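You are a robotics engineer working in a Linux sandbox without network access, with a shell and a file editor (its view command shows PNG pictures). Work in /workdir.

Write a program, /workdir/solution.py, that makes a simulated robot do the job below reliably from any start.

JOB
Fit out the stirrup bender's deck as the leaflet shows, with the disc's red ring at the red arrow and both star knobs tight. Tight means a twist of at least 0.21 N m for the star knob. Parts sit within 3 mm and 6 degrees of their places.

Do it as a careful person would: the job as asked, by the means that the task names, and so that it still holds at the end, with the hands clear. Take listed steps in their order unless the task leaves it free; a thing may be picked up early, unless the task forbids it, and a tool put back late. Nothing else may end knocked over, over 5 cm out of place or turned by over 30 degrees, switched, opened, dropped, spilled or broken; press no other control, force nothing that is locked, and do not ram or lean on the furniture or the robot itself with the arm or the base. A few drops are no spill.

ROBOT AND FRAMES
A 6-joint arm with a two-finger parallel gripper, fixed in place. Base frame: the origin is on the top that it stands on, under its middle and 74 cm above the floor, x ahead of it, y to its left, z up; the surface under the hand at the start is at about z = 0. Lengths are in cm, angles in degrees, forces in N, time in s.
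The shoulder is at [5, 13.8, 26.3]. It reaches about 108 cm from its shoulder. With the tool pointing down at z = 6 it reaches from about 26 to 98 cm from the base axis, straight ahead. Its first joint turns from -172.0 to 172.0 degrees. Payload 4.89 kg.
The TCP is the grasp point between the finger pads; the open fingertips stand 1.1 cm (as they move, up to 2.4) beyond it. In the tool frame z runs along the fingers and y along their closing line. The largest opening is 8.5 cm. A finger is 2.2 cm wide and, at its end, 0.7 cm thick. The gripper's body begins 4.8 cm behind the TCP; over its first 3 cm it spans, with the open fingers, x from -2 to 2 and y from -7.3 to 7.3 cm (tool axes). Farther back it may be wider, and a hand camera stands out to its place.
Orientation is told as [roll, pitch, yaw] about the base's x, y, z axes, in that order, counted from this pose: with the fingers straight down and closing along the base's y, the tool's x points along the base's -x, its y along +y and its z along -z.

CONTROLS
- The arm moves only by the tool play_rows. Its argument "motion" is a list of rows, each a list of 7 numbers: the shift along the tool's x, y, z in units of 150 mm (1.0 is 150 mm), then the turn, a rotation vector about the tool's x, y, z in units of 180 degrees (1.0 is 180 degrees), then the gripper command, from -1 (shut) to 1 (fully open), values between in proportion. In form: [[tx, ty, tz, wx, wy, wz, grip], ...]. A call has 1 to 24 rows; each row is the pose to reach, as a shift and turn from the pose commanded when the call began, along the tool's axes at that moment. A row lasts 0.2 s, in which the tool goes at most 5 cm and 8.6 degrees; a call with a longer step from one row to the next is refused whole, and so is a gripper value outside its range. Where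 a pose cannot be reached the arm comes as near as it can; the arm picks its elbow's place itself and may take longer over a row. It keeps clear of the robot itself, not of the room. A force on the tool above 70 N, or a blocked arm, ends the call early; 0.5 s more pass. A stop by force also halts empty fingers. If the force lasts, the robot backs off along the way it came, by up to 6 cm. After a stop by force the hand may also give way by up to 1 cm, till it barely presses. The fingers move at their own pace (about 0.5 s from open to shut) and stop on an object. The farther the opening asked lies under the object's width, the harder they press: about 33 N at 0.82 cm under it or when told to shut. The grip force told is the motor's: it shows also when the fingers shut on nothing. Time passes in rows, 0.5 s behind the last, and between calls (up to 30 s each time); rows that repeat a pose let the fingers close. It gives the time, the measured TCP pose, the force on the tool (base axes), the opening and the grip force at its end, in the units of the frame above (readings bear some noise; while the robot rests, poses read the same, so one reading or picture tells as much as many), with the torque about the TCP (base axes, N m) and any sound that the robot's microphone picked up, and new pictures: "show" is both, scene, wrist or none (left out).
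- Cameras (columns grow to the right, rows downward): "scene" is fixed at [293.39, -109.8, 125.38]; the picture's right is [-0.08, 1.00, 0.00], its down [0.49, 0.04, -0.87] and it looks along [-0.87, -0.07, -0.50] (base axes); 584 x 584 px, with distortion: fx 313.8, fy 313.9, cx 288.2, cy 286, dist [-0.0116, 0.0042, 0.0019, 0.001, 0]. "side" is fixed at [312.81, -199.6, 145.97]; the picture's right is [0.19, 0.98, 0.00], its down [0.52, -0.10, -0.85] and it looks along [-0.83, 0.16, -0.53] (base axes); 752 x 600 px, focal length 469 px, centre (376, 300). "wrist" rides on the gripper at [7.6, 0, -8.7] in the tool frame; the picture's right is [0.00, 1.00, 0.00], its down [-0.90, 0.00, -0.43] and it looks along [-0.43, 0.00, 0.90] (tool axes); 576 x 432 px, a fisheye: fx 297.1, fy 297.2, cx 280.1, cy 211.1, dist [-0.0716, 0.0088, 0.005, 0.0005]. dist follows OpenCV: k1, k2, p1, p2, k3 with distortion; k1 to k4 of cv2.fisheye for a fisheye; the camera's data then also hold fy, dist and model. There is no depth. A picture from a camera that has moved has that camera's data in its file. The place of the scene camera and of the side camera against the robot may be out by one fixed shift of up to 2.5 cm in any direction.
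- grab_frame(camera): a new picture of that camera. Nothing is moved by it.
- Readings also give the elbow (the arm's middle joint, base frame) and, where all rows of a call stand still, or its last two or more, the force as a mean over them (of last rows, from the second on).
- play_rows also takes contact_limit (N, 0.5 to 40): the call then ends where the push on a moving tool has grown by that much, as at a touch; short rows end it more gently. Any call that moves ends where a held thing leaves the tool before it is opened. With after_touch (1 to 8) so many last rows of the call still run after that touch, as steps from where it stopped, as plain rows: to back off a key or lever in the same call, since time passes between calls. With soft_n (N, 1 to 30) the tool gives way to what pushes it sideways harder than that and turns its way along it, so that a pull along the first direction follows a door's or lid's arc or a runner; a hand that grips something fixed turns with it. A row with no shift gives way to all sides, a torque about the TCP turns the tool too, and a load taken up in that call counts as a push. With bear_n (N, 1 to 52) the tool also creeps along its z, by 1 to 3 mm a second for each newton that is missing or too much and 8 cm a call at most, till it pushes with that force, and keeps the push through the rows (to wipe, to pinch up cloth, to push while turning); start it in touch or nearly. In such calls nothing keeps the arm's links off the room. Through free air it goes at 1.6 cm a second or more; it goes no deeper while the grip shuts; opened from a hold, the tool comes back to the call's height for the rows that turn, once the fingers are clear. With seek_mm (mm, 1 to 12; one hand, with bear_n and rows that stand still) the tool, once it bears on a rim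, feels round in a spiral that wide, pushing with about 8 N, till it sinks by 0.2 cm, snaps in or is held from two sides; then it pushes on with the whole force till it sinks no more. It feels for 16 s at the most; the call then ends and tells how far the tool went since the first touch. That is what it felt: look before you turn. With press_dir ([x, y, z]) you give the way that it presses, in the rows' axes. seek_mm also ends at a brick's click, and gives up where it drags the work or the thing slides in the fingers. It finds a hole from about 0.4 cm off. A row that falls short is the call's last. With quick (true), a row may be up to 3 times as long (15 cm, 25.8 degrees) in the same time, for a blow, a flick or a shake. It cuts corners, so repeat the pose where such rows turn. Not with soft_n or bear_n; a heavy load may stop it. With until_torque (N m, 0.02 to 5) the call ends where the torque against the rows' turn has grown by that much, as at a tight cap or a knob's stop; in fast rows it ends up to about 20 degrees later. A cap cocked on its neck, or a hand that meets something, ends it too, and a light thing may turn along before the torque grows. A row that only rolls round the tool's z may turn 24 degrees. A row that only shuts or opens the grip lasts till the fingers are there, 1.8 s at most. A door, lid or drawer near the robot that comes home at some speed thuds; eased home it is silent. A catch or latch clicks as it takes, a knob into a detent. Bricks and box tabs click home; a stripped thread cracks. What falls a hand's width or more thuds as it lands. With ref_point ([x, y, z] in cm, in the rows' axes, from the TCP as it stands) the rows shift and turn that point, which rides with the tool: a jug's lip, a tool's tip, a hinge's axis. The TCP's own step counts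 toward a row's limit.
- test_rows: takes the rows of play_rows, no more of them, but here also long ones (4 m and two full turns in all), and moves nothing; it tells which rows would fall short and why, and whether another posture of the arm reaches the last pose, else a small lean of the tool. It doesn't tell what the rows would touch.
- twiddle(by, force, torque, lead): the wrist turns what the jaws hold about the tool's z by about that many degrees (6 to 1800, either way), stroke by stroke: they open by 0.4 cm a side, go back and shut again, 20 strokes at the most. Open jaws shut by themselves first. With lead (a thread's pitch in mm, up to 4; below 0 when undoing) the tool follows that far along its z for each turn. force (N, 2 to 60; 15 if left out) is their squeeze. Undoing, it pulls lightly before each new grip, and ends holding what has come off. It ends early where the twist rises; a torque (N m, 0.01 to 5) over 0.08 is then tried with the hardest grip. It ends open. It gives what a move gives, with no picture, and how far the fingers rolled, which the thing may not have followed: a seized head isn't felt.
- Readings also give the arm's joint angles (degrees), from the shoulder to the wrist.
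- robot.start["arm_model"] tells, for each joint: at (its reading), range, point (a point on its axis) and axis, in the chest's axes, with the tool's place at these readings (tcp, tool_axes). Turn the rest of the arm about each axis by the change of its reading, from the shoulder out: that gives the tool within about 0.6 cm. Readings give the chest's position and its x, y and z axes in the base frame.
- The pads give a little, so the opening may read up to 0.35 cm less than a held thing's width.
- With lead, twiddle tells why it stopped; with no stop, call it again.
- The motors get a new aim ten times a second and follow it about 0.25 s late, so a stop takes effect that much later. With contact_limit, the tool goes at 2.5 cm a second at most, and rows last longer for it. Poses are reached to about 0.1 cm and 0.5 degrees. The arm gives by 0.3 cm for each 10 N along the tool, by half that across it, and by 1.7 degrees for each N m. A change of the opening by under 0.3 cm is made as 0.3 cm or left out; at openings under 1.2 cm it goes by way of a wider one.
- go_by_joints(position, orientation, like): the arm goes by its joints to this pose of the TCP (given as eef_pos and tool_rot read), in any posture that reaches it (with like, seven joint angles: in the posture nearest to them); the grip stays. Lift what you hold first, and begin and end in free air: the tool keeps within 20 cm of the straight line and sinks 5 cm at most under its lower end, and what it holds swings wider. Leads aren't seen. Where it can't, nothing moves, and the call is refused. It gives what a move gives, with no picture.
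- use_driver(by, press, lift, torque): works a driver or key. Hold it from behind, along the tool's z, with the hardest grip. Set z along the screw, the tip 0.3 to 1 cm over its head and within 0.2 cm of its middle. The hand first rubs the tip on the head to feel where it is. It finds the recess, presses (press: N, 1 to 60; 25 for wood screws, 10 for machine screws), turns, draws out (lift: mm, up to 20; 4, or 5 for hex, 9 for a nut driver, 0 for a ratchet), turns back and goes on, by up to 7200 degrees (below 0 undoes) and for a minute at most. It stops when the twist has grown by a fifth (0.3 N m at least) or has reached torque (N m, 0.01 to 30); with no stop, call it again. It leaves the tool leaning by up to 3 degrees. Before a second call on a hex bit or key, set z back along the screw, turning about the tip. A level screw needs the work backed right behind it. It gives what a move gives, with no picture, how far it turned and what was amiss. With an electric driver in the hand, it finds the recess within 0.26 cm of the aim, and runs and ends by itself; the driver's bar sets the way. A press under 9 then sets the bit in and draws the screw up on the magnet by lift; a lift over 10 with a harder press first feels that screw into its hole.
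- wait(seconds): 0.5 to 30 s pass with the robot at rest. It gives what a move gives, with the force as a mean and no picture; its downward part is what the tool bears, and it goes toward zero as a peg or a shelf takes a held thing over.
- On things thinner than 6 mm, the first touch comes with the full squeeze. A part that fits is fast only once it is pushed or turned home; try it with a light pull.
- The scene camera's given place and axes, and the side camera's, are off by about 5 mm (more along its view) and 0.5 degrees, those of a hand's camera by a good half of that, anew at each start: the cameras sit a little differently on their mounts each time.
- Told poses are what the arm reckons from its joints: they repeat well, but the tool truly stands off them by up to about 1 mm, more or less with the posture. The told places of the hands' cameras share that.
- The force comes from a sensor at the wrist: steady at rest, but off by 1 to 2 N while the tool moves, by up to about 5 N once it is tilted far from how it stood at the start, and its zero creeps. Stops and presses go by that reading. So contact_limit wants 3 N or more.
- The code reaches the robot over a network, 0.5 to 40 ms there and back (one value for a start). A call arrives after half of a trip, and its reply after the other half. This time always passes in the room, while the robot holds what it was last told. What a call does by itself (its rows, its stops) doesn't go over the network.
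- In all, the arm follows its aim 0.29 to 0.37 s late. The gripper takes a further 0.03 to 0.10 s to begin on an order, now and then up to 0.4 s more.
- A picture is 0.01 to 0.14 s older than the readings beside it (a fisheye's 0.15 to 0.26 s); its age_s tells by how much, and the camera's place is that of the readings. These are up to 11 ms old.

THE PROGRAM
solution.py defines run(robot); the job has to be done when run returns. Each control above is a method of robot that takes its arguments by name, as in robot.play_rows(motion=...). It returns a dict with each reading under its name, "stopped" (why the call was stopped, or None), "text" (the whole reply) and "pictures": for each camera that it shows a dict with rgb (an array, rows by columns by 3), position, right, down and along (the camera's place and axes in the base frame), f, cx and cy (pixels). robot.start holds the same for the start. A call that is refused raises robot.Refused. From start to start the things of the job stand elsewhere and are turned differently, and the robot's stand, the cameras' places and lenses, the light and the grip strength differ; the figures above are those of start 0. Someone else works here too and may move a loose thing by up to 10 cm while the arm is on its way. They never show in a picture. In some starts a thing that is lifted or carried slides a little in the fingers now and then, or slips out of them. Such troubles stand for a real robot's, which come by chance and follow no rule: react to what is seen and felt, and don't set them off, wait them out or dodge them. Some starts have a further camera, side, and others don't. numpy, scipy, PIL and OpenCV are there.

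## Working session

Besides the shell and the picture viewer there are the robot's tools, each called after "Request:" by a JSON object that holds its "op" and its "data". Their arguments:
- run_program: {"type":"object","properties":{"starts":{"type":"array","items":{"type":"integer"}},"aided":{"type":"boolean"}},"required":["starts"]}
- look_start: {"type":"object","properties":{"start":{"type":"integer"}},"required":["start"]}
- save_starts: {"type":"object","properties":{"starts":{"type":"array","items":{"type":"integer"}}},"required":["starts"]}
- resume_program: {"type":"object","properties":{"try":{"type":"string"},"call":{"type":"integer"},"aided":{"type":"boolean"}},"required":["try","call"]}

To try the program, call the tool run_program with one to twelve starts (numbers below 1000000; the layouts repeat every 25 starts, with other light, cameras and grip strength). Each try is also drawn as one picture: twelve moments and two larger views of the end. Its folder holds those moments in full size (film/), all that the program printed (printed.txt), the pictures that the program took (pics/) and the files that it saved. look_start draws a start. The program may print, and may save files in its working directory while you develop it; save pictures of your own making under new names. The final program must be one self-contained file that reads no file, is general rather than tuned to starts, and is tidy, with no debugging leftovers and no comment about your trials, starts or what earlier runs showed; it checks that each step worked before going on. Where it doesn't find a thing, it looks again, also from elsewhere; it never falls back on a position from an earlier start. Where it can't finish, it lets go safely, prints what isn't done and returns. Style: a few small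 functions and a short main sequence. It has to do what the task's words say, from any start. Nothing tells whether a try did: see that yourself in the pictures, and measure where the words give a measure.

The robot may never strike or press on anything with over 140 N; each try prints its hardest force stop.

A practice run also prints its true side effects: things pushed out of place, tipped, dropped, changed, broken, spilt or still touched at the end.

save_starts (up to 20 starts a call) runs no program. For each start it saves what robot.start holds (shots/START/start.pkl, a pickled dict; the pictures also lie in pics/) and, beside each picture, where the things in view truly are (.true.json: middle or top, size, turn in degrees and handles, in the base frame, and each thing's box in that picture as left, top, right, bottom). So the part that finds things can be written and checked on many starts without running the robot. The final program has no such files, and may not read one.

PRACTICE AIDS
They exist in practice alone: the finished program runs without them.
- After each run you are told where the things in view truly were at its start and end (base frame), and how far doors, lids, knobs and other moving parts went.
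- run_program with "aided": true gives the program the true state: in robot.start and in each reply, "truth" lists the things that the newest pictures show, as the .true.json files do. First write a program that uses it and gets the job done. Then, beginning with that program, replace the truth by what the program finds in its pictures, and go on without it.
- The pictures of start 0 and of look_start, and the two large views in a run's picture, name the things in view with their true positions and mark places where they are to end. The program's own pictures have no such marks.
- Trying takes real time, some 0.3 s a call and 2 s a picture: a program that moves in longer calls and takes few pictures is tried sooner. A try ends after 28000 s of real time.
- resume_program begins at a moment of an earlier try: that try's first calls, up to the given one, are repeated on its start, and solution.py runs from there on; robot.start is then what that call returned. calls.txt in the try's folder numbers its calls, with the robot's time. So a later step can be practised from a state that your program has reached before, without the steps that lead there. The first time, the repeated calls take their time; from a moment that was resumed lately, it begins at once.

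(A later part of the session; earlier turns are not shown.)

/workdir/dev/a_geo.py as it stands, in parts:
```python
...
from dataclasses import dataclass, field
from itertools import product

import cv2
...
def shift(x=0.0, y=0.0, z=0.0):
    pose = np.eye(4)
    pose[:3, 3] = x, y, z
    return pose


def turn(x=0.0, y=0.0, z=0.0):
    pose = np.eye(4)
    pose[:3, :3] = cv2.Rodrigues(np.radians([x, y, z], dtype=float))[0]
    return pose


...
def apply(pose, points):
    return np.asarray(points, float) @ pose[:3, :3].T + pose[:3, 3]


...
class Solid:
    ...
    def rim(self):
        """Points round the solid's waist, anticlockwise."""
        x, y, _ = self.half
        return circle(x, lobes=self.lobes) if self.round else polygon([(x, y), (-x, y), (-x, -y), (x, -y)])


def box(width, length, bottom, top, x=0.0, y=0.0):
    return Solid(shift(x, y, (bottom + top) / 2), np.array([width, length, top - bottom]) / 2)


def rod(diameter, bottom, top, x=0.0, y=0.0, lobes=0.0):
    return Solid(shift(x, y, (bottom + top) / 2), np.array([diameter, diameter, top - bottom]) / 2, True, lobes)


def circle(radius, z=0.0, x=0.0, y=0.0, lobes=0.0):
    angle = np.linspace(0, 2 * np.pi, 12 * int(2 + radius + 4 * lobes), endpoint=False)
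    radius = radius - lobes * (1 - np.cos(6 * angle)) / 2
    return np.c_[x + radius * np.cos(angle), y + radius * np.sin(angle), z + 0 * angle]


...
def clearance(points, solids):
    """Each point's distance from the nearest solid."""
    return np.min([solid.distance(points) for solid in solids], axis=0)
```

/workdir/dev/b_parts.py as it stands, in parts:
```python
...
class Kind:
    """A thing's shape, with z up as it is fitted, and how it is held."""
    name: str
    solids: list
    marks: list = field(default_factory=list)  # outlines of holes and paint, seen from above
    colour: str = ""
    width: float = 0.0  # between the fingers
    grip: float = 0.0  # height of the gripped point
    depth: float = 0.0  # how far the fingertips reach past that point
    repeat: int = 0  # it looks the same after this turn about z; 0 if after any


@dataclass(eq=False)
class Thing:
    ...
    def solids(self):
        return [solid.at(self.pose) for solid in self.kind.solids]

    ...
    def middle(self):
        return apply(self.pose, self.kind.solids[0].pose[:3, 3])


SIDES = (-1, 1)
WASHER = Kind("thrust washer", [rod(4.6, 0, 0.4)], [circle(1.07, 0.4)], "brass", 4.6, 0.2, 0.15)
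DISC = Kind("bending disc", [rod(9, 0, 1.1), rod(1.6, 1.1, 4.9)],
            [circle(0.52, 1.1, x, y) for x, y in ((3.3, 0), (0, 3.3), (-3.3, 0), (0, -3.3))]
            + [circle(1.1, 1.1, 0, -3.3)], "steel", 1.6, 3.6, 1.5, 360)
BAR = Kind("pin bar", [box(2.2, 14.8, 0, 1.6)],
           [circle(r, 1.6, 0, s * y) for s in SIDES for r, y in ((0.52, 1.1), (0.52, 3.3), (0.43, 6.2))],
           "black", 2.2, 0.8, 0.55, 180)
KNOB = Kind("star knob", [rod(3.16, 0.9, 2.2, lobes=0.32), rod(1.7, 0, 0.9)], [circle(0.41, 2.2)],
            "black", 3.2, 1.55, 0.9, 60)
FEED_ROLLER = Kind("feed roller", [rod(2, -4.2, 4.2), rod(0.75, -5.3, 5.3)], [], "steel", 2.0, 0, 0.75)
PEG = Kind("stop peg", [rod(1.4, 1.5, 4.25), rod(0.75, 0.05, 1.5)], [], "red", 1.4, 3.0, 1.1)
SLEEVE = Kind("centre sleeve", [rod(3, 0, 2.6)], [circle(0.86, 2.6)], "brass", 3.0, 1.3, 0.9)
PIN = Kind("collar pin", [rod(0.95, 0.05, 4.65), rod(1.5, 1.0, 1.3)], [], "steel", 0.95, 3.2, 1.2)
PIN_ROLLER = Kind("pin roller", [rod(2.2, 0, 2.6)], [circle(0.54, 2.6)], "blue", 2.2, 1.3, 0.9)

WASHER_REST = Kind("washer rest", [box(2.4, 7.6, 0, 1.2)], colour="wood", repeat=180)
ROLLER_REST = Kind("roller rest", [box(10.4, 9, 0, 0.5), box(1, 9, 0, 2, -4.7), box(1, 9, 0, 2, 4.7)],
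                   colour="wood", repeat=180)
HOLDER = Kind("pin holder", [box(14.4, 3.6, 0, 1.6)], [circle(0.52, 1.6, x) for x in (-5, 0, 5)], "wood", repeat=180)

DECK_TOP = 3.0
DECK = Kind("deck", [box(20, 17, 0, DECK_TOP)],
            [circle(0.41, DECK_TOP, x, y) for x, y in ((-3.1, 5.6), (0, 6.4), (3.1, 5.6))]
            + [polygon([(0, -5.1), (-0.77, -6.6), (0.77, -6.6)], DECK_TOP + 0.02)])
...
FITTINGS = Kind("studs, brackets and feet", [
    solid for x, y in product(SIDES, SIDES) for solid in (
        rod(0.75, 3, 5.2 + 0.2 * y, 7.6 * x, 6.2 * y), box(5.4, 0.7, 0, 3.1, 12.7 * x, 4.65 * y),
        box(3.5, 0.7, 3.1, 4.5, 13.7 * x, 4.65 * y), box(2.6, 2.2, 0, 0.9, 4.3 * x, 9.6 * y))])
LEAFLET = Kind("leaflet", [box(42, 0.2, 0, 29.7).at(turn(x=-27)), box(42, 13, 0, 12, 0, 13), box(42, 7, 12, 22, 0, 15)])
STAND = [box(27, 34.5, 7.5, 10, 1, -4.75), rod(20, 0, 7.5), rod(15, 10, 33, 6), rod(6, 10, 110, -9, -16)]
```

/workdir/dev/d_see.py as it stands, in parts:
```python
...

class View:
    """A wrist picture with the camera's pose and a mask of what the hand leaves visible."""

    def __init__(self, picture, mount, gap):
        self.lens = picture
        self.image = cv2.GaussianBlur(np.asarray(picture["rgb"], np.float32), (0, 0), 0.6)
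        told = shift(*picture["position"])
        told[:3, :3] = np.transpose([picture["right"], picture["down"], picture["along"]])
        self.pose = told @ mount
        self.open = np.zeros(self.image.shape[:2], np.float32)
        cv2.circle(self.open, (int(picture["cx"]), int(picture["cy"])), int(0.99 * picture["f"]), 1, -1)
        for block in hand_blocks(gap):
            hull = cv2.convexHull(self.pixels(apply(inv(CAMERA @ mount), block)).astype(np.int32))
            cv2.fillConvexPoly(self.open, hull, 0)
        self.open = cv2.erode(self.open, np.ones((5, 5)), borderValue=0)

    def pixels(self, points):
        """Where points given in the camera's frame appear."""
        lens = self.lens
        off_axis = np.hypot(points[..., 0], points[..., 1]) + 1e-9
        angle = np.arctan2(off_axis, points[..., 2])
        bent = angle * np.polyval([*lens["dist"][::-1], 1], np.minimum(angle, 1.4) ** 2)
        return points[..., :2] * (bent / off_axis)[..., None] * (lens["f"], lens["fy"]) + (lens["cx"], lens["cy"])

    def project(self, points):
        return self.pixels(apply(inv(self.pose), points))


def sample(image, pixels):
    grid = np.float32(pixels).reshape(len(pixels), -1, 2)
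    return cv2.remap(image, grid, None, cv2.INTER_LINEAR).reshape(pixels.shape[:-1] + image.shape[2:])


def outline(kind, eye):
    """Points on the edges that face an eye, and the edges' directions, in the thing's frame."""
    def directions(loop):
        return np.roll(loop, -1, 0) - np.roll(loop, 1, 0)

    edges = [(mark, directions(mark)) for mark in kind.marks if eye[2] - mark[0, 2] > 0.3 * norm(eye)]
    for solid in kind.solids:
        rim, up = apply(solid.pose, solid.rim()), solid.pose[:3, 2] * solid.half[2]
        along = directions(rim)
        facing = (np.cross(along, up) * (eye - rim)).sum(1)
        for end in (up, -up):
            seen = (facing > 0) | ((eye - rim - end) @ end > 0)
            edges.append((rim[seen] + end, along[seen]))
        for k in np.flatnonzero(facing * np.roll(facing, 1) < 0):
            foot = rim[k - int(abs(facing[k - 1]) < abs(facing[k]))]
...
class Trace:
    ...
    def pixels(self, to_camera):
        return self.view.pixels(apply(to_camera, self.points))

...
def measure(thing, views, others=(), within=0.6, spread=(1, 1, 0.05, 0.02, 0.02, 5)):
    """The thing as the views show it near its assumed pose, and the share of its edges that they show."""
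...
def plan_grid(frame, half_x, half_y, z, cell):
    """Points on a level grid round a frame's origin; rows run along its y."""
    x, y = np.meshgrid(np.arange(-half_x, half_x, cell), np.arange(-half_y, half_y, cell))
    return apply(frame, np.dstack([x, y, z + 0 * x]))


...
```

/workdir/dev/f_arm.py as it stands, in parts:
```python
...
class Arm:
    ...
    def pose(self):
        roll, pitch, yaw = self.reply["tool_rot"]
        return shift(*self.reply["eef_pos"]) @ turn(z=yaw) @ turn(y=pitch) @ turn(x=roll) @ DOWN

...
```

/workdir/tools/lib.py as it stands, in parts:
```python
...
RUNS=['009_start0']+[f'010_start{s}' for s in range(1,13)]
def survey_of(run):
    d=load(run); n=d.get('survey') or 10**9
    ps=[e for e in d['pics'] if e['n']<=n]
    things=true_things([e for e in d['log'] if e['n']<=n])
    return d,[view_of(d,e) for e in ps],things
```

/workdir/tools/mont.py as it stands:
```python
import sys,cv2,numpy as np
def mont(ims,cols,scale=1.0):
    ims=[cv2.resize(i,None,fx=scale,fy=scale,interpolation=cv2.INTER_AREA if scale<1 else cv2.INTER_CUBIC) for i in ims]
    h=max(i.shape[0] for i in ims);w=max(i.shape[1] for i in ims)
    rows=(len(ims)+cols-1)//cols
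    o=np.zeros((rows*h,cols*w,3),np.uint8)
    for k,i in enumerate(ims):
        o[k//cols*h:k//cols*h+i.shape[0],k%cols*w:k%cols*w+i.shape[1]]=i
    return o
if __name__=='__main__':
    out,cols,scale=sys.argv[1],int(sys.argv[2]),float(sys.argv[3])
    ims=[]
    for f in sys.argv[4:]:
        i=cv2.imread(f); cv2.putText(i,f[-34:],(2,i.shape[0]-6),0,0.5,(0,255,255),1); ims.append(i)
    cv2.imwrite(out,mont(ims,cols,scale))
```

```bash
cd /workdir && python3 - <<'E'
import re
s=open('dev/a_geo.py').read()
s=s.replace("from itertools import product\n","from functools import cached_property\nfrom itertools import product\n")
open('dev/a_geo.py','w').write(s)
s=open('dev/b_parts.py').read()
s=s.replace('''    repeat: int = 0  # it looks the same after this turn about z; 0 if after any
''','''    repeat: int = 0  # it looks the same after this turn about z; 0 if after any
    tilts: tuple = (0,)  # the turns about y in which it can lie on a flat top
    levels: tuple = (0,)  # the heights at which it is laid out
''')
s=s.replace('''        return apply(self.pose, self.kind.solids[0].pose[:3, 3])
''','''        return apply(self.pose, self.kind.solids[0].pose[:3, 3])

    @property
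    def points(self):
        return np.vstack([solid.edges() for solid in self.solids])

    def resting(self, level=0.0):
        """The thing raised or lowered until it lies on a level."""
        return Thing(self.kind, shift(z=level - self.points[:, 2].min()) @ self.pose)
''')
a=s.index('SIDES = (-1, 1)'); b=s.index('DECK_TOP = 3.0')
s=s[:a]+'''SIDES = (-1, 1)
WASHER = Kind("thrust washer", [rod(4.6, 0, 0.4)], [circle(1.07, 0.4)], "brass", 4.6, 0.2, 0.15, levels=(1.2, 0))
DISC = Kind("bending disc", [rod(9, 0, 1.1), rod(1.6, 1.1, 4.9)],
            [circle(0.52, 1.1, x, y) for x, y in ((3.3, 0), (0, 3.3), (-3.3, 0), (0, -3.3))]
            + [circle(1.1, 1.1, 0, -3.3)], "steel", 1.6, 3.6, 1.5, 360)
BAR = Kind("pin bar", [box(2.2, 14.8, 0, 1.6)],
           [circle(r, 1.6, 0, s * y) for s in SIDES for r, y in ((0.52, 1.1), (0.52, 3.3), (0.43, 6.2))],
           "black", 2.2, 0.8, 0.55, 180)
KNOB = Kind("star knob", [rod(3.16, 0.9, 2.2, lobes=0.32), rod(1.7, 0, 0.9)], [circle(0.41, 2.2)],
            "black", 3.2, 1.55, 0.9, 60, tilts=(0, 52, 90, 180))
FEED_ROLLER = Kind("feed roller", [rod(2, -4.2, 4.2), rod(0.75, -5.3, 5.3)], [], "steel", 2.0, 0, 0.75,
                   tilts=(90,), levels=(0.8, 0))
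PEG = Kind("stop peg", [rod(1.4, 1.5, 4.25), rod(0.75, 0, 1.5)], [], "red", 1.4, 3.0, 1.1, tilts=(0, 90, 180))
SLEEVE = Kind("centre sleeve", [rod(3, 0, 2.6)], [circle(0.86, 2.6)], "brass", 3.0, 1.3, 0.9, tilts=(0, 90))
PIN = Kind("collar pin", [rod(0.95, 0, 4.65), rod(1.5, 1.0, 1.3)], [], "steel", 0.95, 3.2, 1.2, tilts=(0, 94))
PIN_ROLLER = Kind("pin roller", [rod(2.2, 0, 2.6)], [circle(0.54, 2.6)], "blue", 2.2, 1.3, 0.9, tilts=(0, 90))

WASHER_REST = Kind("washer rest", [box(2.4, 7.6, 0, 1.2)], colour="wood", repeat=180)
ROLLER_REST = Kind("roller rest", [box(10.4, 9, 0, 0.5), box(1, 9, 0, 2, -4.7), box(1, 9, 0, 2, 4.7)],
                   colour="wood", repeat=180)
HOLDER = Kind("pin holder", [box(14.4, 3.6, 0, 1.6)], [circle(0.52, 1.6, x) for x in (-5, 0, 5)], "wood", repeat=180)

'''+s[b:]
open('dev/b_parts.py','w').write(s)
s=open('dev/a_geo.py').read()
s=s.replace('''

def box(width''','''
    def edges(self):
        """Points round the solid's foot and top."""
        return apply(self.pose, np.vstack([self.rim() + (0, 0, z) for z in (-self.half[2], self.half[2])]))


def box(width''')
open('dev/a_geo.py','w').write(s)
s=open('dev/d_see.py').read()
s=s.replace('''        return self.pixels(apply(inv(self.pose), points))
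''','''        return self.pixels(apply(inv(self.pose), points))

    @cached_property
    def tint(self):
        """Each pixel's lightness, redness and blueness, as logarithms of ratios to the bench's."""
        red, green, blue = np.moveaxis(np.log(self.image + 8), 2, 0)
        tint = np.dstack([green, red - green, blue - green])
        bench = (self.open > 0) & (green > 4.3) & (red < green - 0.12) & (abs(blue - green) < 0.12)
        return tint - np.median(tint[bench] if bench.any() else tint[self.open > 0], axis=0)

    def mask(self, colour):
        return np.float32(cv2.inRange(self.tint, *COLOURS[colour]) > 0)

    def shade(self, solids):
        """A mask of where the solids appear."""
        shade = np.zeros_like(self.open)
        for solid in solids:
            points = apply(inv(self.pose), solid.edges())
            if (points[:, 2] > 0).sum() > 2:
                cv2.fillConvexPoly(shade, cv2.convexHull(np.int32(self.pixels(points[points[:, 2] > 0]))), 1)
        return shade
''')
s=s.replace('''class View:''','''COLOURS = {"bench": ((-0.6, -0.1, -0.06), (0.5, 0.1, 0.06)),
           "brass": ((-2.0, 0.15, -1.3), (1.0, 0.7, -0.12)),
           "wood": ((-2.0, 0.3, -0.5), (0.3, 0.6, -0.2)),
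           "steel": ((-1.0, 0.08, -0.2), (1.0, 0.38, 0.08)),
           "paper": ((-0.2, 0.18, -0.09), (1.0, 0.38, 0.1)),
           "black": ((-3.0, 0.06, -0.12), (-0.25, 0.4, 0.12)),
           "red": ((-3.0, 0.7, -0.5), (0.3, 3.0, 0.3)),
           "blue": ((-3.0, -1.0, 0.2), (0.5, 0.3, 1.0))}


class View:''')
open('dev/d_see.py','w').write(s)
E
cat > dev/e_find.py <<'E'
# ---------------------------------------------------------------- searching

CELL_SIZE = 0.25


def cover(views, colour, grid, others=()):
    """For each point, the share of the views that show a colour there; near, steep views count most."""
    yes, votes = 0.0, 1e-9
    for view in views:
        mask, way = view.mask(colour), grid - view.pose[:3, 3]
        trust = view.open * np.maximum(mask, 1 - 0.7 * view.shade(others))
        shown, weight = np.moveaxis(sample(np.dstack([mask * trust, trust]), view.project(grid)), -1, 0)
        steepness = way[..., 2] ** 2 / (way ** 2).sum(-1)
        yes, votes = yes + shown * steepness ** 1.5, votes + weight * steepness ** 1.5
    return np.float32(yes / (votes + 0.1))


def likely_places(shapes, section, grid, count):
    """The best matches of a shape's cross-section, in any of its turns, with a map of its colour."""
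    reach = CELL_SIZE * np.ceil(norm(shapes[0].points[:, :2] - shapes[0].middle[:2], axis=1).max() / CELL_SIZE + 4)
    best, which = np.zeros_like(section), np.zeros(section.shape, int)
    for k, shape in enumerate(shapes):
        gap = clearance(plan_grid(shift(*shape.middle[:2]), reach, reach, grid[0, 0, 2], CELL_SIZE), shape.solids)
        inside, outside = gap < 0, (gap > 0.3) & (gap < 0.9)
        match = cv2.filter2D(section, -1, np.float32(inside / inside.sum() - outside / outside.sum()))
        which[match > best], best = k, np.maximum(best, match)
    for _ in range(count):
        peak = np.unravel_index(best.argmax(), best.shape)
        if best[peak] < 0.15:
            return
        shape = shapes[which[peak]]
        yield Thing(shape.kind, shift(*(grid[peak] - shape.middle)[:2]) @ shape.pose), best[peak]
        best[norm(grid - grid[peak], axis=2) < max(1.2, reach / 3)] = 0


def nearest(views, point, count=4):
    """The views that show a point from closest by."""
    seeing = [view for view in views if sample(view.open, view.project(point[None]))[0] > 0.99]
    return sorted(seeing, key=lambda view: norm((view.pose[:3, 3] - point) * (1, 1, 0.6)))[:count]


E
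cat > tools/t_find.py <<'E'
exec(open('/workdir/tools/lib.py').read())
for r in sys.argv[1:] or RUNS:
    d,views,things=survey_of(r); D=d['deck']; t0=time.time()
    leaf=[t for t in things if t.kind is LEAFLET][0]
    others=STAND+Thing(DECK,D).solids+Thing(FITTINGS,D).solids+leaf.solids
    for v in views: v.open*=1-v.shade(leaf.solids[:1])
    out=[]
    for kind in (DISC,BAR,FEED_ROLLER,WASHER,SLEEVE,KNOB,PEG,PIN_ROLLER,HOLDER,ROLLER_REST,WASHER_REST,PIN):
        tilt=kind.tilts[0]; level=kind.levels[0]
        span=360 if tilt else kind.repeat or 1
        if kind is DISC: span=1
        shapes=[Thing(kind,D@turn(z=a)@turn(y=tilt)).resting(level) for a in range(0,span,6)]
        grid=plan_grid(D,56,32,shapes[0].middle[2],CELL_SIZE)
        sec=cover(views,kind.colour,grid,others)
        T=[t for t in things if t.kind is kind]; res=[]
        for th,m in likely_places(shapes,sec,grid,len(T)+4):
            if clearance(th.middle[None],others[:-1])[0]<0: continue
            th2,share=measure(th,nearest(views,th.middle),others)
            err=min(norm(th2.middle-t.middle) for t in T)
            res.append(f"{'*' if err<0.6 else ''}{m:.2f}/{share:.2f}"+(f'({err:.1f})' if .2<err<3 else ''))
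        others=others+[s for t in T for s in t.solids]
        out.append(kind.name.split()[-1][:4]+' '+' '.join(res[:len(T)+1]))
    print(r[4:],round(time.time()-t0),' | '.join(out))
E
python3 tools/t_find.py 010_start3 010_start6 010_start9
```

```text
start3 10 disc *0.80/0.44 0.44/0.18(0.8) | bar 0.87/0.15(1.0) 0.72/0.12(0.7) 0.67/0.10 | roll 0.80/0.16(0.8) *0.75/0.12(0.4) 0.71/0.10 | wash 0.64/0.21 *0.64/0.79 | slee *0.63/0.89 0.51/0.15 | knob *0.87/0.83 *0.84/0.81 | peg *0.76/0.79 0.50/0.38 | roll *0.72/0.79 *0.66/0.88 *0.43/0.88 | hold *0.88/0.19 0.65/0.10(2.8) | rest *0.54/0.11(0.6) 0.40/0.12 | rest *0.58/0.17(0.6) 0.54/0.13 | pin 0.65/0.59 0.57/0.31 0.54/0.19
start6 8 disc *0.74/0.49 0.43/0.16(2.4) | bar *0.86/0.77 *0.82/0.83 0.66/0.38(2.9) | roll *0.83/0.54 *0.76/0.46 0.67/0.42 | wash 0.63/0.23 0.59/0.21 | slee *0.66/0.91 0.52/0.16 | knob *0.72/0.87 *0.71/0.83 | peg *0.74/0.82 0.38/0.33 | roll *0.69/0.86 *0.67/0.89 0.35/0.29(0.6) | hold *0.91/0.93 0.66/0.43(2.6) | rest *0.56/0.79 0.37/0.10 | rest *0.60/0.89 0.60/0.54 | pin 0.70/0.20 0.67/0.16 0.60/0.32
start9 8 disc *0.75/0.43 0.43/0.22(0.9) | bar *0.73/0.61 0.60/0.39(2.2) 0.58/0.29 | roll *0.80/0.41 *0.76/0.42 0.62/0.35 | wash 0.64/0.21 0.60/0.21 | slee *0.68/0.87 0.52/0.18 | knob *0.82/0.87 *0.80/0.83 | peg *0.78/0.59 0.47/0.34 | roll *0.72/0.81 *0.68/0.80 *0.38/0.21(0.6) | hold *0.92/0.84 0.66/0.37(2.7) | rest *0.54/0.71 0.38/0.23(1.9) | rest *0.58/0.79 0.53/0.39 | pin 0.62/0.55 0.59/0.00 0.58/0.42
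```

```bash
cd /workdir && python3 - <<'E'
exec(open('/workdir/tools/lib.py').read())
ims=[]
for r in ('010_start3','010_start6','010_start9','010_start5'):
    d,views,things=survey_of(r); D=d['deck']
    leaf=[t for t in things if t.kind is LEAFLET][0]
    others=STAND+Thing(DECK,D).solids+Thing(FITTINGS,D).solids
    ims.append(cv2.cvtColor(np.uint8(255*cover(views,'paper',plan_grid(D@shift(0,10),56,32,0.5,.25),others)),cv2.COLOR_GRAY2BGR)[::-1])
    for v in views: v.open*=1-v.shade(leaf.solids[:1])
    for col,z in (('steel',2.3),('bench',0)):
        g=plan_grid(D,56,32,z,.25)
        im=cv2.cvtColor(np.uint8(255*cover(views,col,g,others)),cv2.COLOR_GRAY2BGR)
        for t in things:
            if t.kind is PIN:
                p=(apply(inv(D),t.middle)[:2]+(56,32))*4; cv2.circle(im,tuple(np.int32(p)),9,(0,0,255),1)
        ims.append(im[::-1])
cv2.imwrite('tmp/a.png',mont([np.ascontiguousarray(i) for i in ims],3,1.2))
E
```

```text
(no output)
```

View /workdir/tmp/a.png

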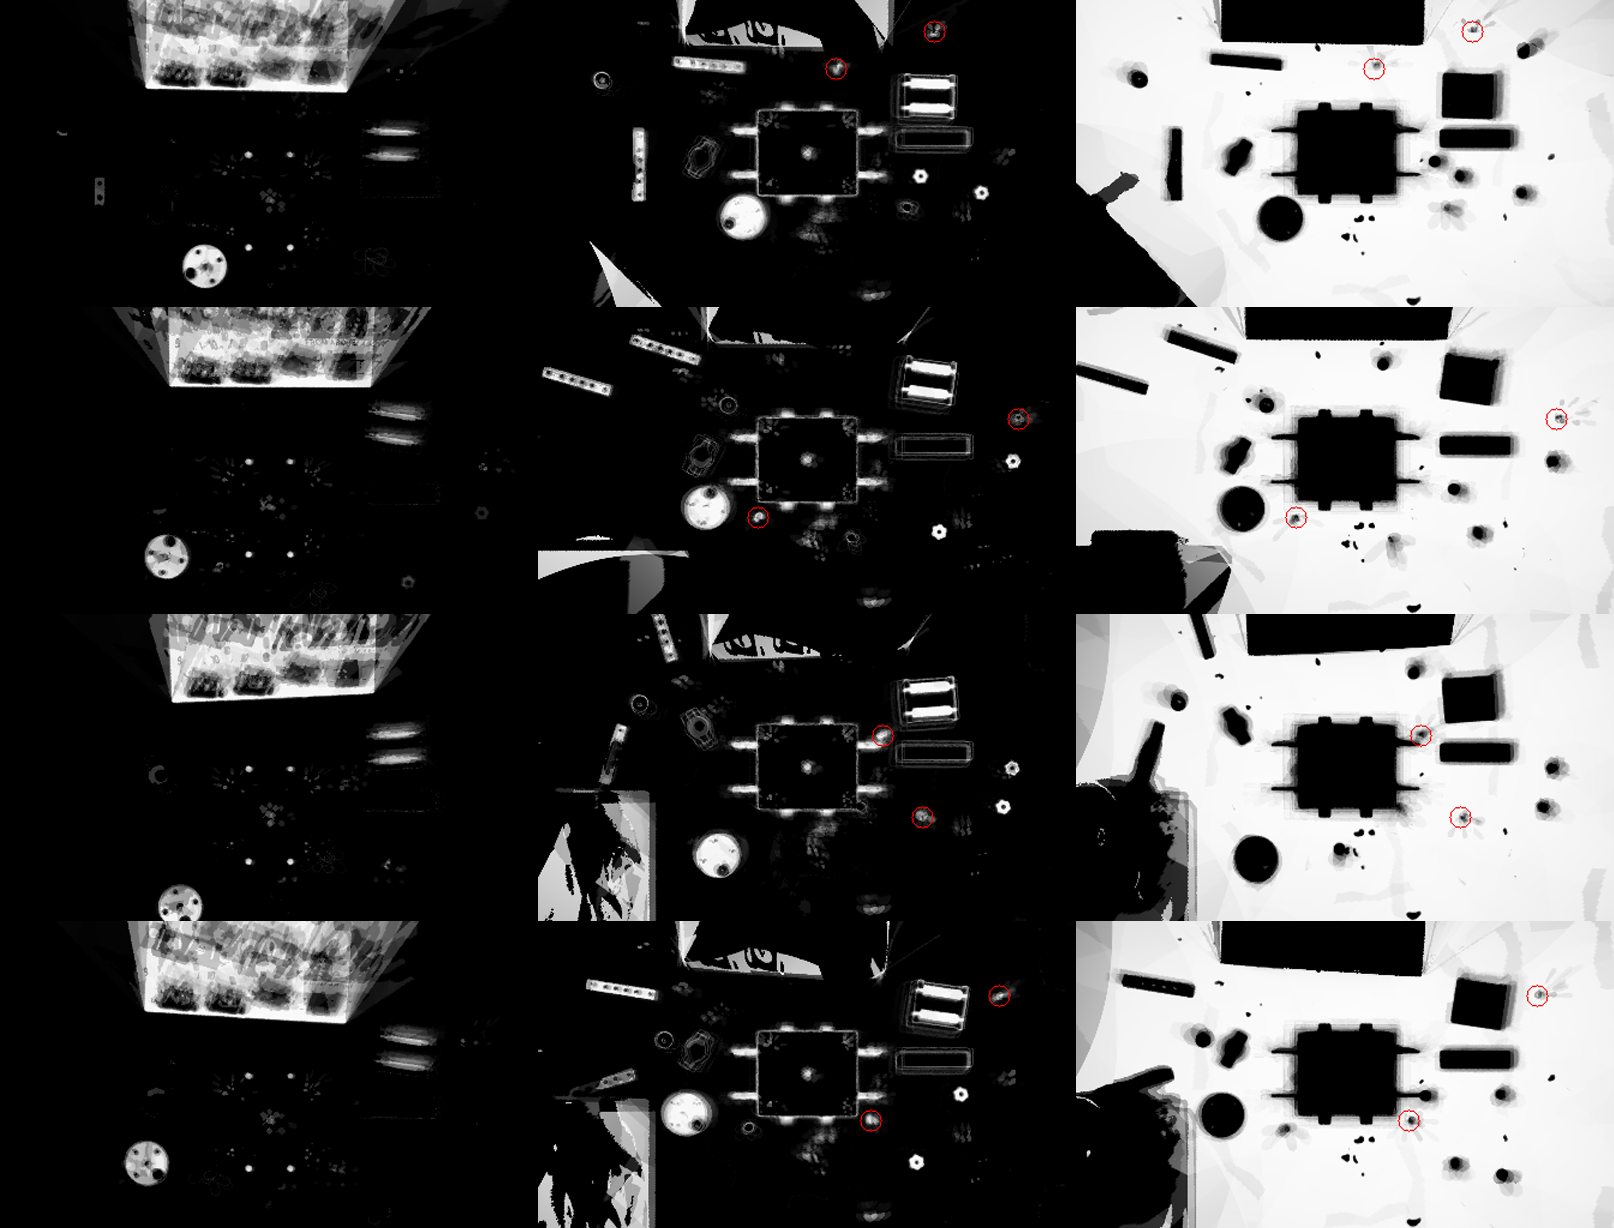

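```bash
cd /workdir && python3 - <<'E'
s=open('dev/d_see.py').read()
a=s.index('COLOURS = {'); b=s.index('class View:')
s=s[:a]+'''COLOURS = {"bench": lambda light, red, blue: (abs(light) < 0.5) & (abs(red) < 0.1) & (abs(blue) < 0.06),
           "brass": lambda light, red, blue: (red > 0.15) & (red < 0.7) & (blue < np.clip(1.5 * light, 0, 0.4) - 0.45),
           "wood": lambda light, red, blue: (abs(red - 0.45) < 0.15) & (abs(blue + 0.35) < 0.15),
           "steel": lambda light, red, blue: (light > -1) & (abs(red - 0.22) < 0.15) & (abs(blue + 0.06) < 0.14),
           "paper": lambda light, red, blue: (light > -0.2) & (abs(red - 0.28) < 0.1) & (abs(blue) < 0.1),
           "black": lambda light, red, blue: (light < 1.7 * red - 0.65) & (red < 0.4) & (abs(blue) < 0.12),
           "red": lambda light, red, blue: (red > 0.7) & (blue > -0.5),
           "blue": lambda light, red, blue: (red < 0.3) & (blue > 0.2)}


'''+s[b:]
s=s.replace('''        return np.float32(cv2.inRange(self.tint, *COLOURS[colour]) > 0)''','''        return np.float32(COLOURS[colour](*np.moveaxis(self.tint, 2, 0)))''')
open('dev/d_see.py','w').write(s)
E
cat > dev/e_find.py <<'E'
# ---------------------------------------------------------------- searching

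MESH = 0.25


def cover(views, colour, grid, others=()):
    """For each point, the share of the views that show a colour there; steep views count most."""
    yes, votes = 0.0, 0.1
    for view in views:
        mask, way = view.mask(colour), grid - view.pose[:3, 3]
        trust = view.open * np.maximum(mask, 1 - 0.7 * view.shade(others))
        shown, weight = np.moveaxis(sample(np.dstack([mask * trust, trust]), view.project(grid)), -1, 0)
        steepness = (abs(way[..., 2]) / norm(way, axis=-1)) ** 3
        yes, votes = yes + shown * steepness, votes + weight * steepness
    return np.float32(yes / votes)


def likely_places(shapes, section, grid, count):
    """Where a shape's cross-section, in any of its turns, best matches a map of its colour."""
    reach = MESH * np.ceil(norm(shapes[0].points[:, :2] - shapes[0].middle[:2], axis=1).max() / MESH + 4)
    best, which = np.zeros_like(section), np.zeros(section.shape, int)
    for k, shape in enumerate(shapes):
        gap = clearance(plan_grid(shift(*shape.middle[:2]), reach, reach, grid[0, 0, 2], MESH), shape.solids)
        inside, outside = gap < 0, (gap > 0.3) & (gap < 0.9)
        match = cv2.filter2D(section, -1, np.float32(inside / inside.sum() - outside / outside.sum()))
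        which[match > best], best = k, np.maximum(best, match)
    for _ in range(count):
        peak = np.unravel_index(best.argmax(), best.shape)
        if best[peak] < 0.15:
            return
        shape = shapes[which[peak]]
        yield Thing(shape.kind, shift(*(grid[peak] - shape.middle)[:2]) @ shape.pose), best[peak]
        best[norm(grid - grid[peak], axis=2) < max(1.2, reach / 2)] = 0


def nearest(views, point, count=4):
    """The views that show a point from closest by."""
    seeing = [view for view in views if sample(view.open, view.project(point[None]))[0] > 0.99]
    return sorted(seeing, key=lambda view: norm((view.pose[:3, 3] - point) * (1, 1, 0.6)))[:count]


E
cat > tools/t_find.py <<'E'
exec(open('/workdir/tools/lib.py').read())
for r in sys.argv[1:] or RUNS:
    d,views,things=survey_of(r); D=d['deck']; t0=time.time()
    leaf=[t for t in things if t.kind is LEAFLET][0]
    others=STAND+Thing(DECK,D).solids+Thing(FITTINGS,D).solids+leaf.solids
    for v in views: v.open*=1-v.shade(leaf.solids[:1]+STAND[:1])
    out=[]
    g0=plan_grid(shift(*D[:2,3]),62,62,0,MESH)
    bench=cv2.blur(cover(views,'bench',g0,others),(57,57))>0.1
    for kind in (DISC,BAR,FEED_ROLLER,WASHER,SLEEVE,KNOB,PEG,PIN_ROLLER,HOLDER,ROLLER_REST,WASHER_REST,PIN):
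        tilt=kind.tilts[0]; level=kind.levels[0]
        span=360 if tilt else kind.repeat or 1
        if kind is DISC: span=1
        shapes=[Thing(kind,turn(z=a)@turn(y=tilt)).resting(level) for a in range(0,span,6)]
        grid=g0+(0,0,shapes[0].middle[2])
        sec=cover(views,kind.colour,grid,others)*bench*(clearance(grid,others)>0.3)
        T=[t for t in things if t.kind is kind]; good=[]; bad=[(0,0,0,0)]
        for i,(th,m) in enumerate(likely_places(shapes,sec,grid,len(T)+5)):
            th2,share=measure(th,nearest(views,th.middle),others)
            err=min(norm(th2.middle-t.middle) for t in T)
            if err<0.5: good.append(f'{m*100:.0f}/{share*100:.0f}'+(f'#{i}' if i>=len(T) else '')+(f'({err:.1f})' if err>.25 else ''))
            else: bad.append((m*share,m,share,err))
        others=others+[s for t in T for s in t.solids]
        b=max(bad)
        out.append(kind.name.split()[-1][:4]+' '+' '.join(good)+(' MISS' if len(good)<len(T) else '')+f' ~{b[1]*100:.0f}/{b[2]*100:.0f}'+(f'({b[3]:.1f})' if 0<b[3]<4 else ''))
    print(r[9:],round(time.time()-t0),'|'.join(out),flush=True)
E
(python3 tools/t_find.py 009_start0 010_start1 010_start2 010_start3 010_start4 010_start5 008_start17 > tmp/o1.txt 2>&1 &) ; python3 tools/t_find.py 010_start6 010_start7 010_start8 010_start9 010_start10 010_start11 010_start12; sleep 5; cat tmp/o1.txt
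```

```text
6 27 disc 71/49 ~36/18|bar 85/83 84/77 ~58/45|roll 83/54 74/46 ~47/22(2.6)|wash 77/74 ~49/24|slee 63/91 32/89#1 ~20/63|knob 78/87 73/83 ~59/19|peg 74/82 17/81#3 ~37/34|roll 69/87 68/89 ~36/30(0.6)|hold 92/93 ~59/58|rest 56/80 ~29/24(3.4)|rest 60/88 ~36/36(1.9)|pin  MISS ~57/34
7 26 disc 72/70 ~37/13|bar 77/81 63/61 ~51/46|roll 81/41 76/46 ~48/57|wash 77/73 ~51/23|slee 71/87 ~21/44|knob 81/82 80/83 ~41/21|peg 74/73 17/72#2 ~37/30|roll 68/87 67/86 33/34#3(0.5) ~37/23(0.7)|hold 93/85 ~59/54|rest 55/71 ~32/25(3.2)|rest 61/85 ~23/58|pin  MISS ~60/38
8 25 disc 75/44 ~38/16|bar  MISS ~64/28|roll 83/57 76/49 ~44/34|wash 56/75 ~32/35|slee 61/85 34/86#2 28/86#5 ~36/36|knob 82/81 72/85 ~45/22|peg 77/76 ~48/30|roll 81/88 80/91 29/90#3 ~31/31(0.6)|hold 92/87 ~58/54|rest 58/81 ~29/22(3.8)|rest 57/77 ~37/26(2.9)|pin  MISS ~70/37
9 24 disc 74/43 ~37/15|bar 85/65 44/61#6 ~57/33|roll 80/42 74/41 ~52/27|wash 72/72 ~44/25|slee 67/87 28/88#4 25/88#5 ~36/43|knob 85/83 84/87 ~42/21|peg 79/56 ~47/33|roll 72/81 68/80 ~38/22(0.6)|hold 93/85 ~59/49|rest 54/71 ~30/18(3.0)|rest 59/78 ~24/49|pin  MISS ~61/53
10 25 disc 75/87 ~40/16|bar 83/82 81/83 ~54/45|roll 80/48 72/34(0.5) ~47/22|wash 71/78 ~47/24|slee 66/95 ~26/55|knob 84/81 83/82 ~41/17|peg 76/81 17/80#4 ~37/28|roll 76/92 70/78 ~40/26(0.6)|hold 91/91 ~58/60|rest 59/65 ~31/21(2.8)|rest 62/86 ~45/28(3.4)|pin  MISS ~78/50
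11 25 disc 77/46 ~39/12|bar 76/76 63/82 ~49/39|roll 81/51 78/46 ~47/22|wash 76/78 ~49/24|slee 58/75 50/71#1 ~24/55|knob 83/81 81/87 ~45/20|peg 73/84 16/79#5 ~40/31|roll 74/81 68/89 27/81#4 ~34/28(0.6)|hold 91/89 ~58/57|rest 53/77 ~29/21(4.0)|rest 51/89 ~34/40(2.1)|pin  MISS ~68/40
12 24 disc 69/49 ~36/12|bar 77/80 62/67 ~49/38|roll 82/51 75/39 ~45/24(2.5)|wash 61/77 ~48/24|slee 65/92 29/92#1 20/23#3(0.4) ~24/34(0.8)|knob 85/84 73/84 ~43/29|peg 78/78 ~37/24|roll 74/87 73/85 34/88#2 ~30/24(0.6)|hold 91/89 ~58/53|rest 59/73 ~30/20(3.3)|rest 61/77 ~37/33(2.2)|pin  MISS ~65/54
0 27 disc 79/77 ~37/16|bar 74/78 73/85 ~51/39|roll 78/46 75/39 ~47/36|wash 64/82 ~54/24|slee 71/84 ~25/55|knob 80/87 77/87 ~39/27|peg 80/77 ~36/36|roll 70/89 65/93 30/87#5 ~36/38(0.6)|hold 93/88 ~59/53|rest 61/81 ~32/25(2.9)|rest 57/81 ~33/32(2.9)|pin  MISS ~61/31
1 24 disc 79/67 ~37/13|bar 78/85 66/75 ~57/23|roll 78/41 78/44 ~47/22(3.6)|wash 75/68 ~50/20|slee 70/82 ~33/28(0.7)|knob 85/81 80/82 ~43/20|peg 74/79 ~39/25|roll 70/83 69/82 35/85#3 ~35/28(0.6)|hold 94/86 ~59/57|rest 56/73 ~30/24(3.1)|rest 64/84 ~25/64|pin  MISS ~63/47
2 25 disc 75/43 ~41/15|bar 73/81 64/85 ~47/39|roll 75/48 MISS ~78/39(0.8)|wash 69/80 ~48/26|slee 67/91 33/93#1 ~26/75|knob 82/83 78/85 ~43/21|peg 75/85 23/83#3 ~25/28|roll 71/90 70/86 34/25#2(0.5) ~33/29(0.6)|hold 91/92 ~58/62|rest 58/81 ~24/24(3.2)|rest 61/76 ~22/60|pin  MISS ~80/48
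3 25 disc 78/45 ~43/11|bar 85/70 65/76 ~48/43|roll 79/42 73/39 ~47/29(3.2)|wash 75/80 ~38/23|slee 59/89 24/90#5 ~35/33|knob 86/83 82/79 ~40/24|peg 77/79 22/79#2 ~49/38|roll 73/80 67/88 41/88#2 ~34/39(0.6)|hold 88/86 ~57/55|rest 54/77 ~30/21(2.9)|rest 57/81 ~26/52|pin  MISS ~56/49
4 25 disc 74/43 ~40/16|bar 65/64 56/91#2 ~55/27|roll 87/51 77/45 ~52/28(2.5)|wash 73/83 ~50/19|slee 66/88 ~35/40|knob 80/85 73/81 ~38/25|peg 76/80 29/76#2 ~47/34|roll 74/85 72/90 32/90#2 30/90#4 26/31#5(0.5) ~31/16(1.7)|hold 91/92 ~58/56|rest 59/69 ~33/25(3.2)|rest 63/91 ~27/59|pin  MISS ~65/57
5 25 disc 75/40 ~37/12|bar 78/59 MISS ~53/39|roll 80/40 67/38 ~52/42|wash 75/73 ~44/23|slee 71/83 27/48#2 ~27/34|knob 87/83 82/86 ~53/22|peg 84/79 ~30/27|roll 74/80 67/76 24/80#4 ~26/35(0.6)|hold 92/84 ~58/53|rest 56/68 ~31/20(2.9)|rest 55/78 ~23/51|pin 57/51#6 MISS ~59/47
17 25 disc 73/49 ~37/15|bar 73/56 MISS ~59/22|roll 80/40 72/42 ~48/22(3.4)|wash 76/71 ~46/26|slee 73/86 30/85#2 ~28/43|knob 79/83 79/81 ~48/23|peg 77/77 21/78#3 ~46/24|roll 75/76 67/87 43/78#2 31/86#4 ~34/28(0.5)|hold 93/86 ~59/55|rest 56/76 ~28/18(3.2)|rest 56/86 ~43/34(1.7)|pin  MISS ~60/50
```

```bash
cd /workdir && python3 - <<'E'
exec(open('/workdir/tools/lib.py').read())
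ims=[]
for r in ('010_start8','010_start5','008_start17'):
    d,views,things=survey_of(r); D=d['deck']
    leaf=[t for t in things if t.kind is LEAFLET][0]
    others=STAND+Thing(DECK,D).solids+Thing(FITTINGS,D).solids+leaf.solids
    for v in views: v.open*=1-v.shade(leaf.solids[:1]+STAND[:1])
    g0=plan_grid(shift(*D[:2,3]),62,62,0,MESH)
    B=cover(views,'bench',g0,others); bench=cv2.blur(B,(57,57))>0.1
    for kind,z in ((BAR,0.8),(PIN,2.3),(None,0)):
        g=g0+(0,0,z)
        if kind is PIN: others=others+[s for t in things if t.kind is not PIN for s in t.solids]
        im=cv2.cvtColor(np.uint8(255*(cover(views,kind.colour,g,others)*bench*(clearance(g,others)>0.3) if kind else B)),cv2.COLOR_GRAY2BGR)
        for t in things:
            if t.kind is kind:
                p=(t.middle[:2]-g0[0,0,:2])*4; cv2.circle(im,tuple(np.int32(p)),9,(0,0,255),1)
        ims.append(im[::-1])
cv2.imwrite('tmp/a.png',mont([np.ascontiguousarray(i) for i in ims],3,0.9))
E
```

```text
(no output)
```

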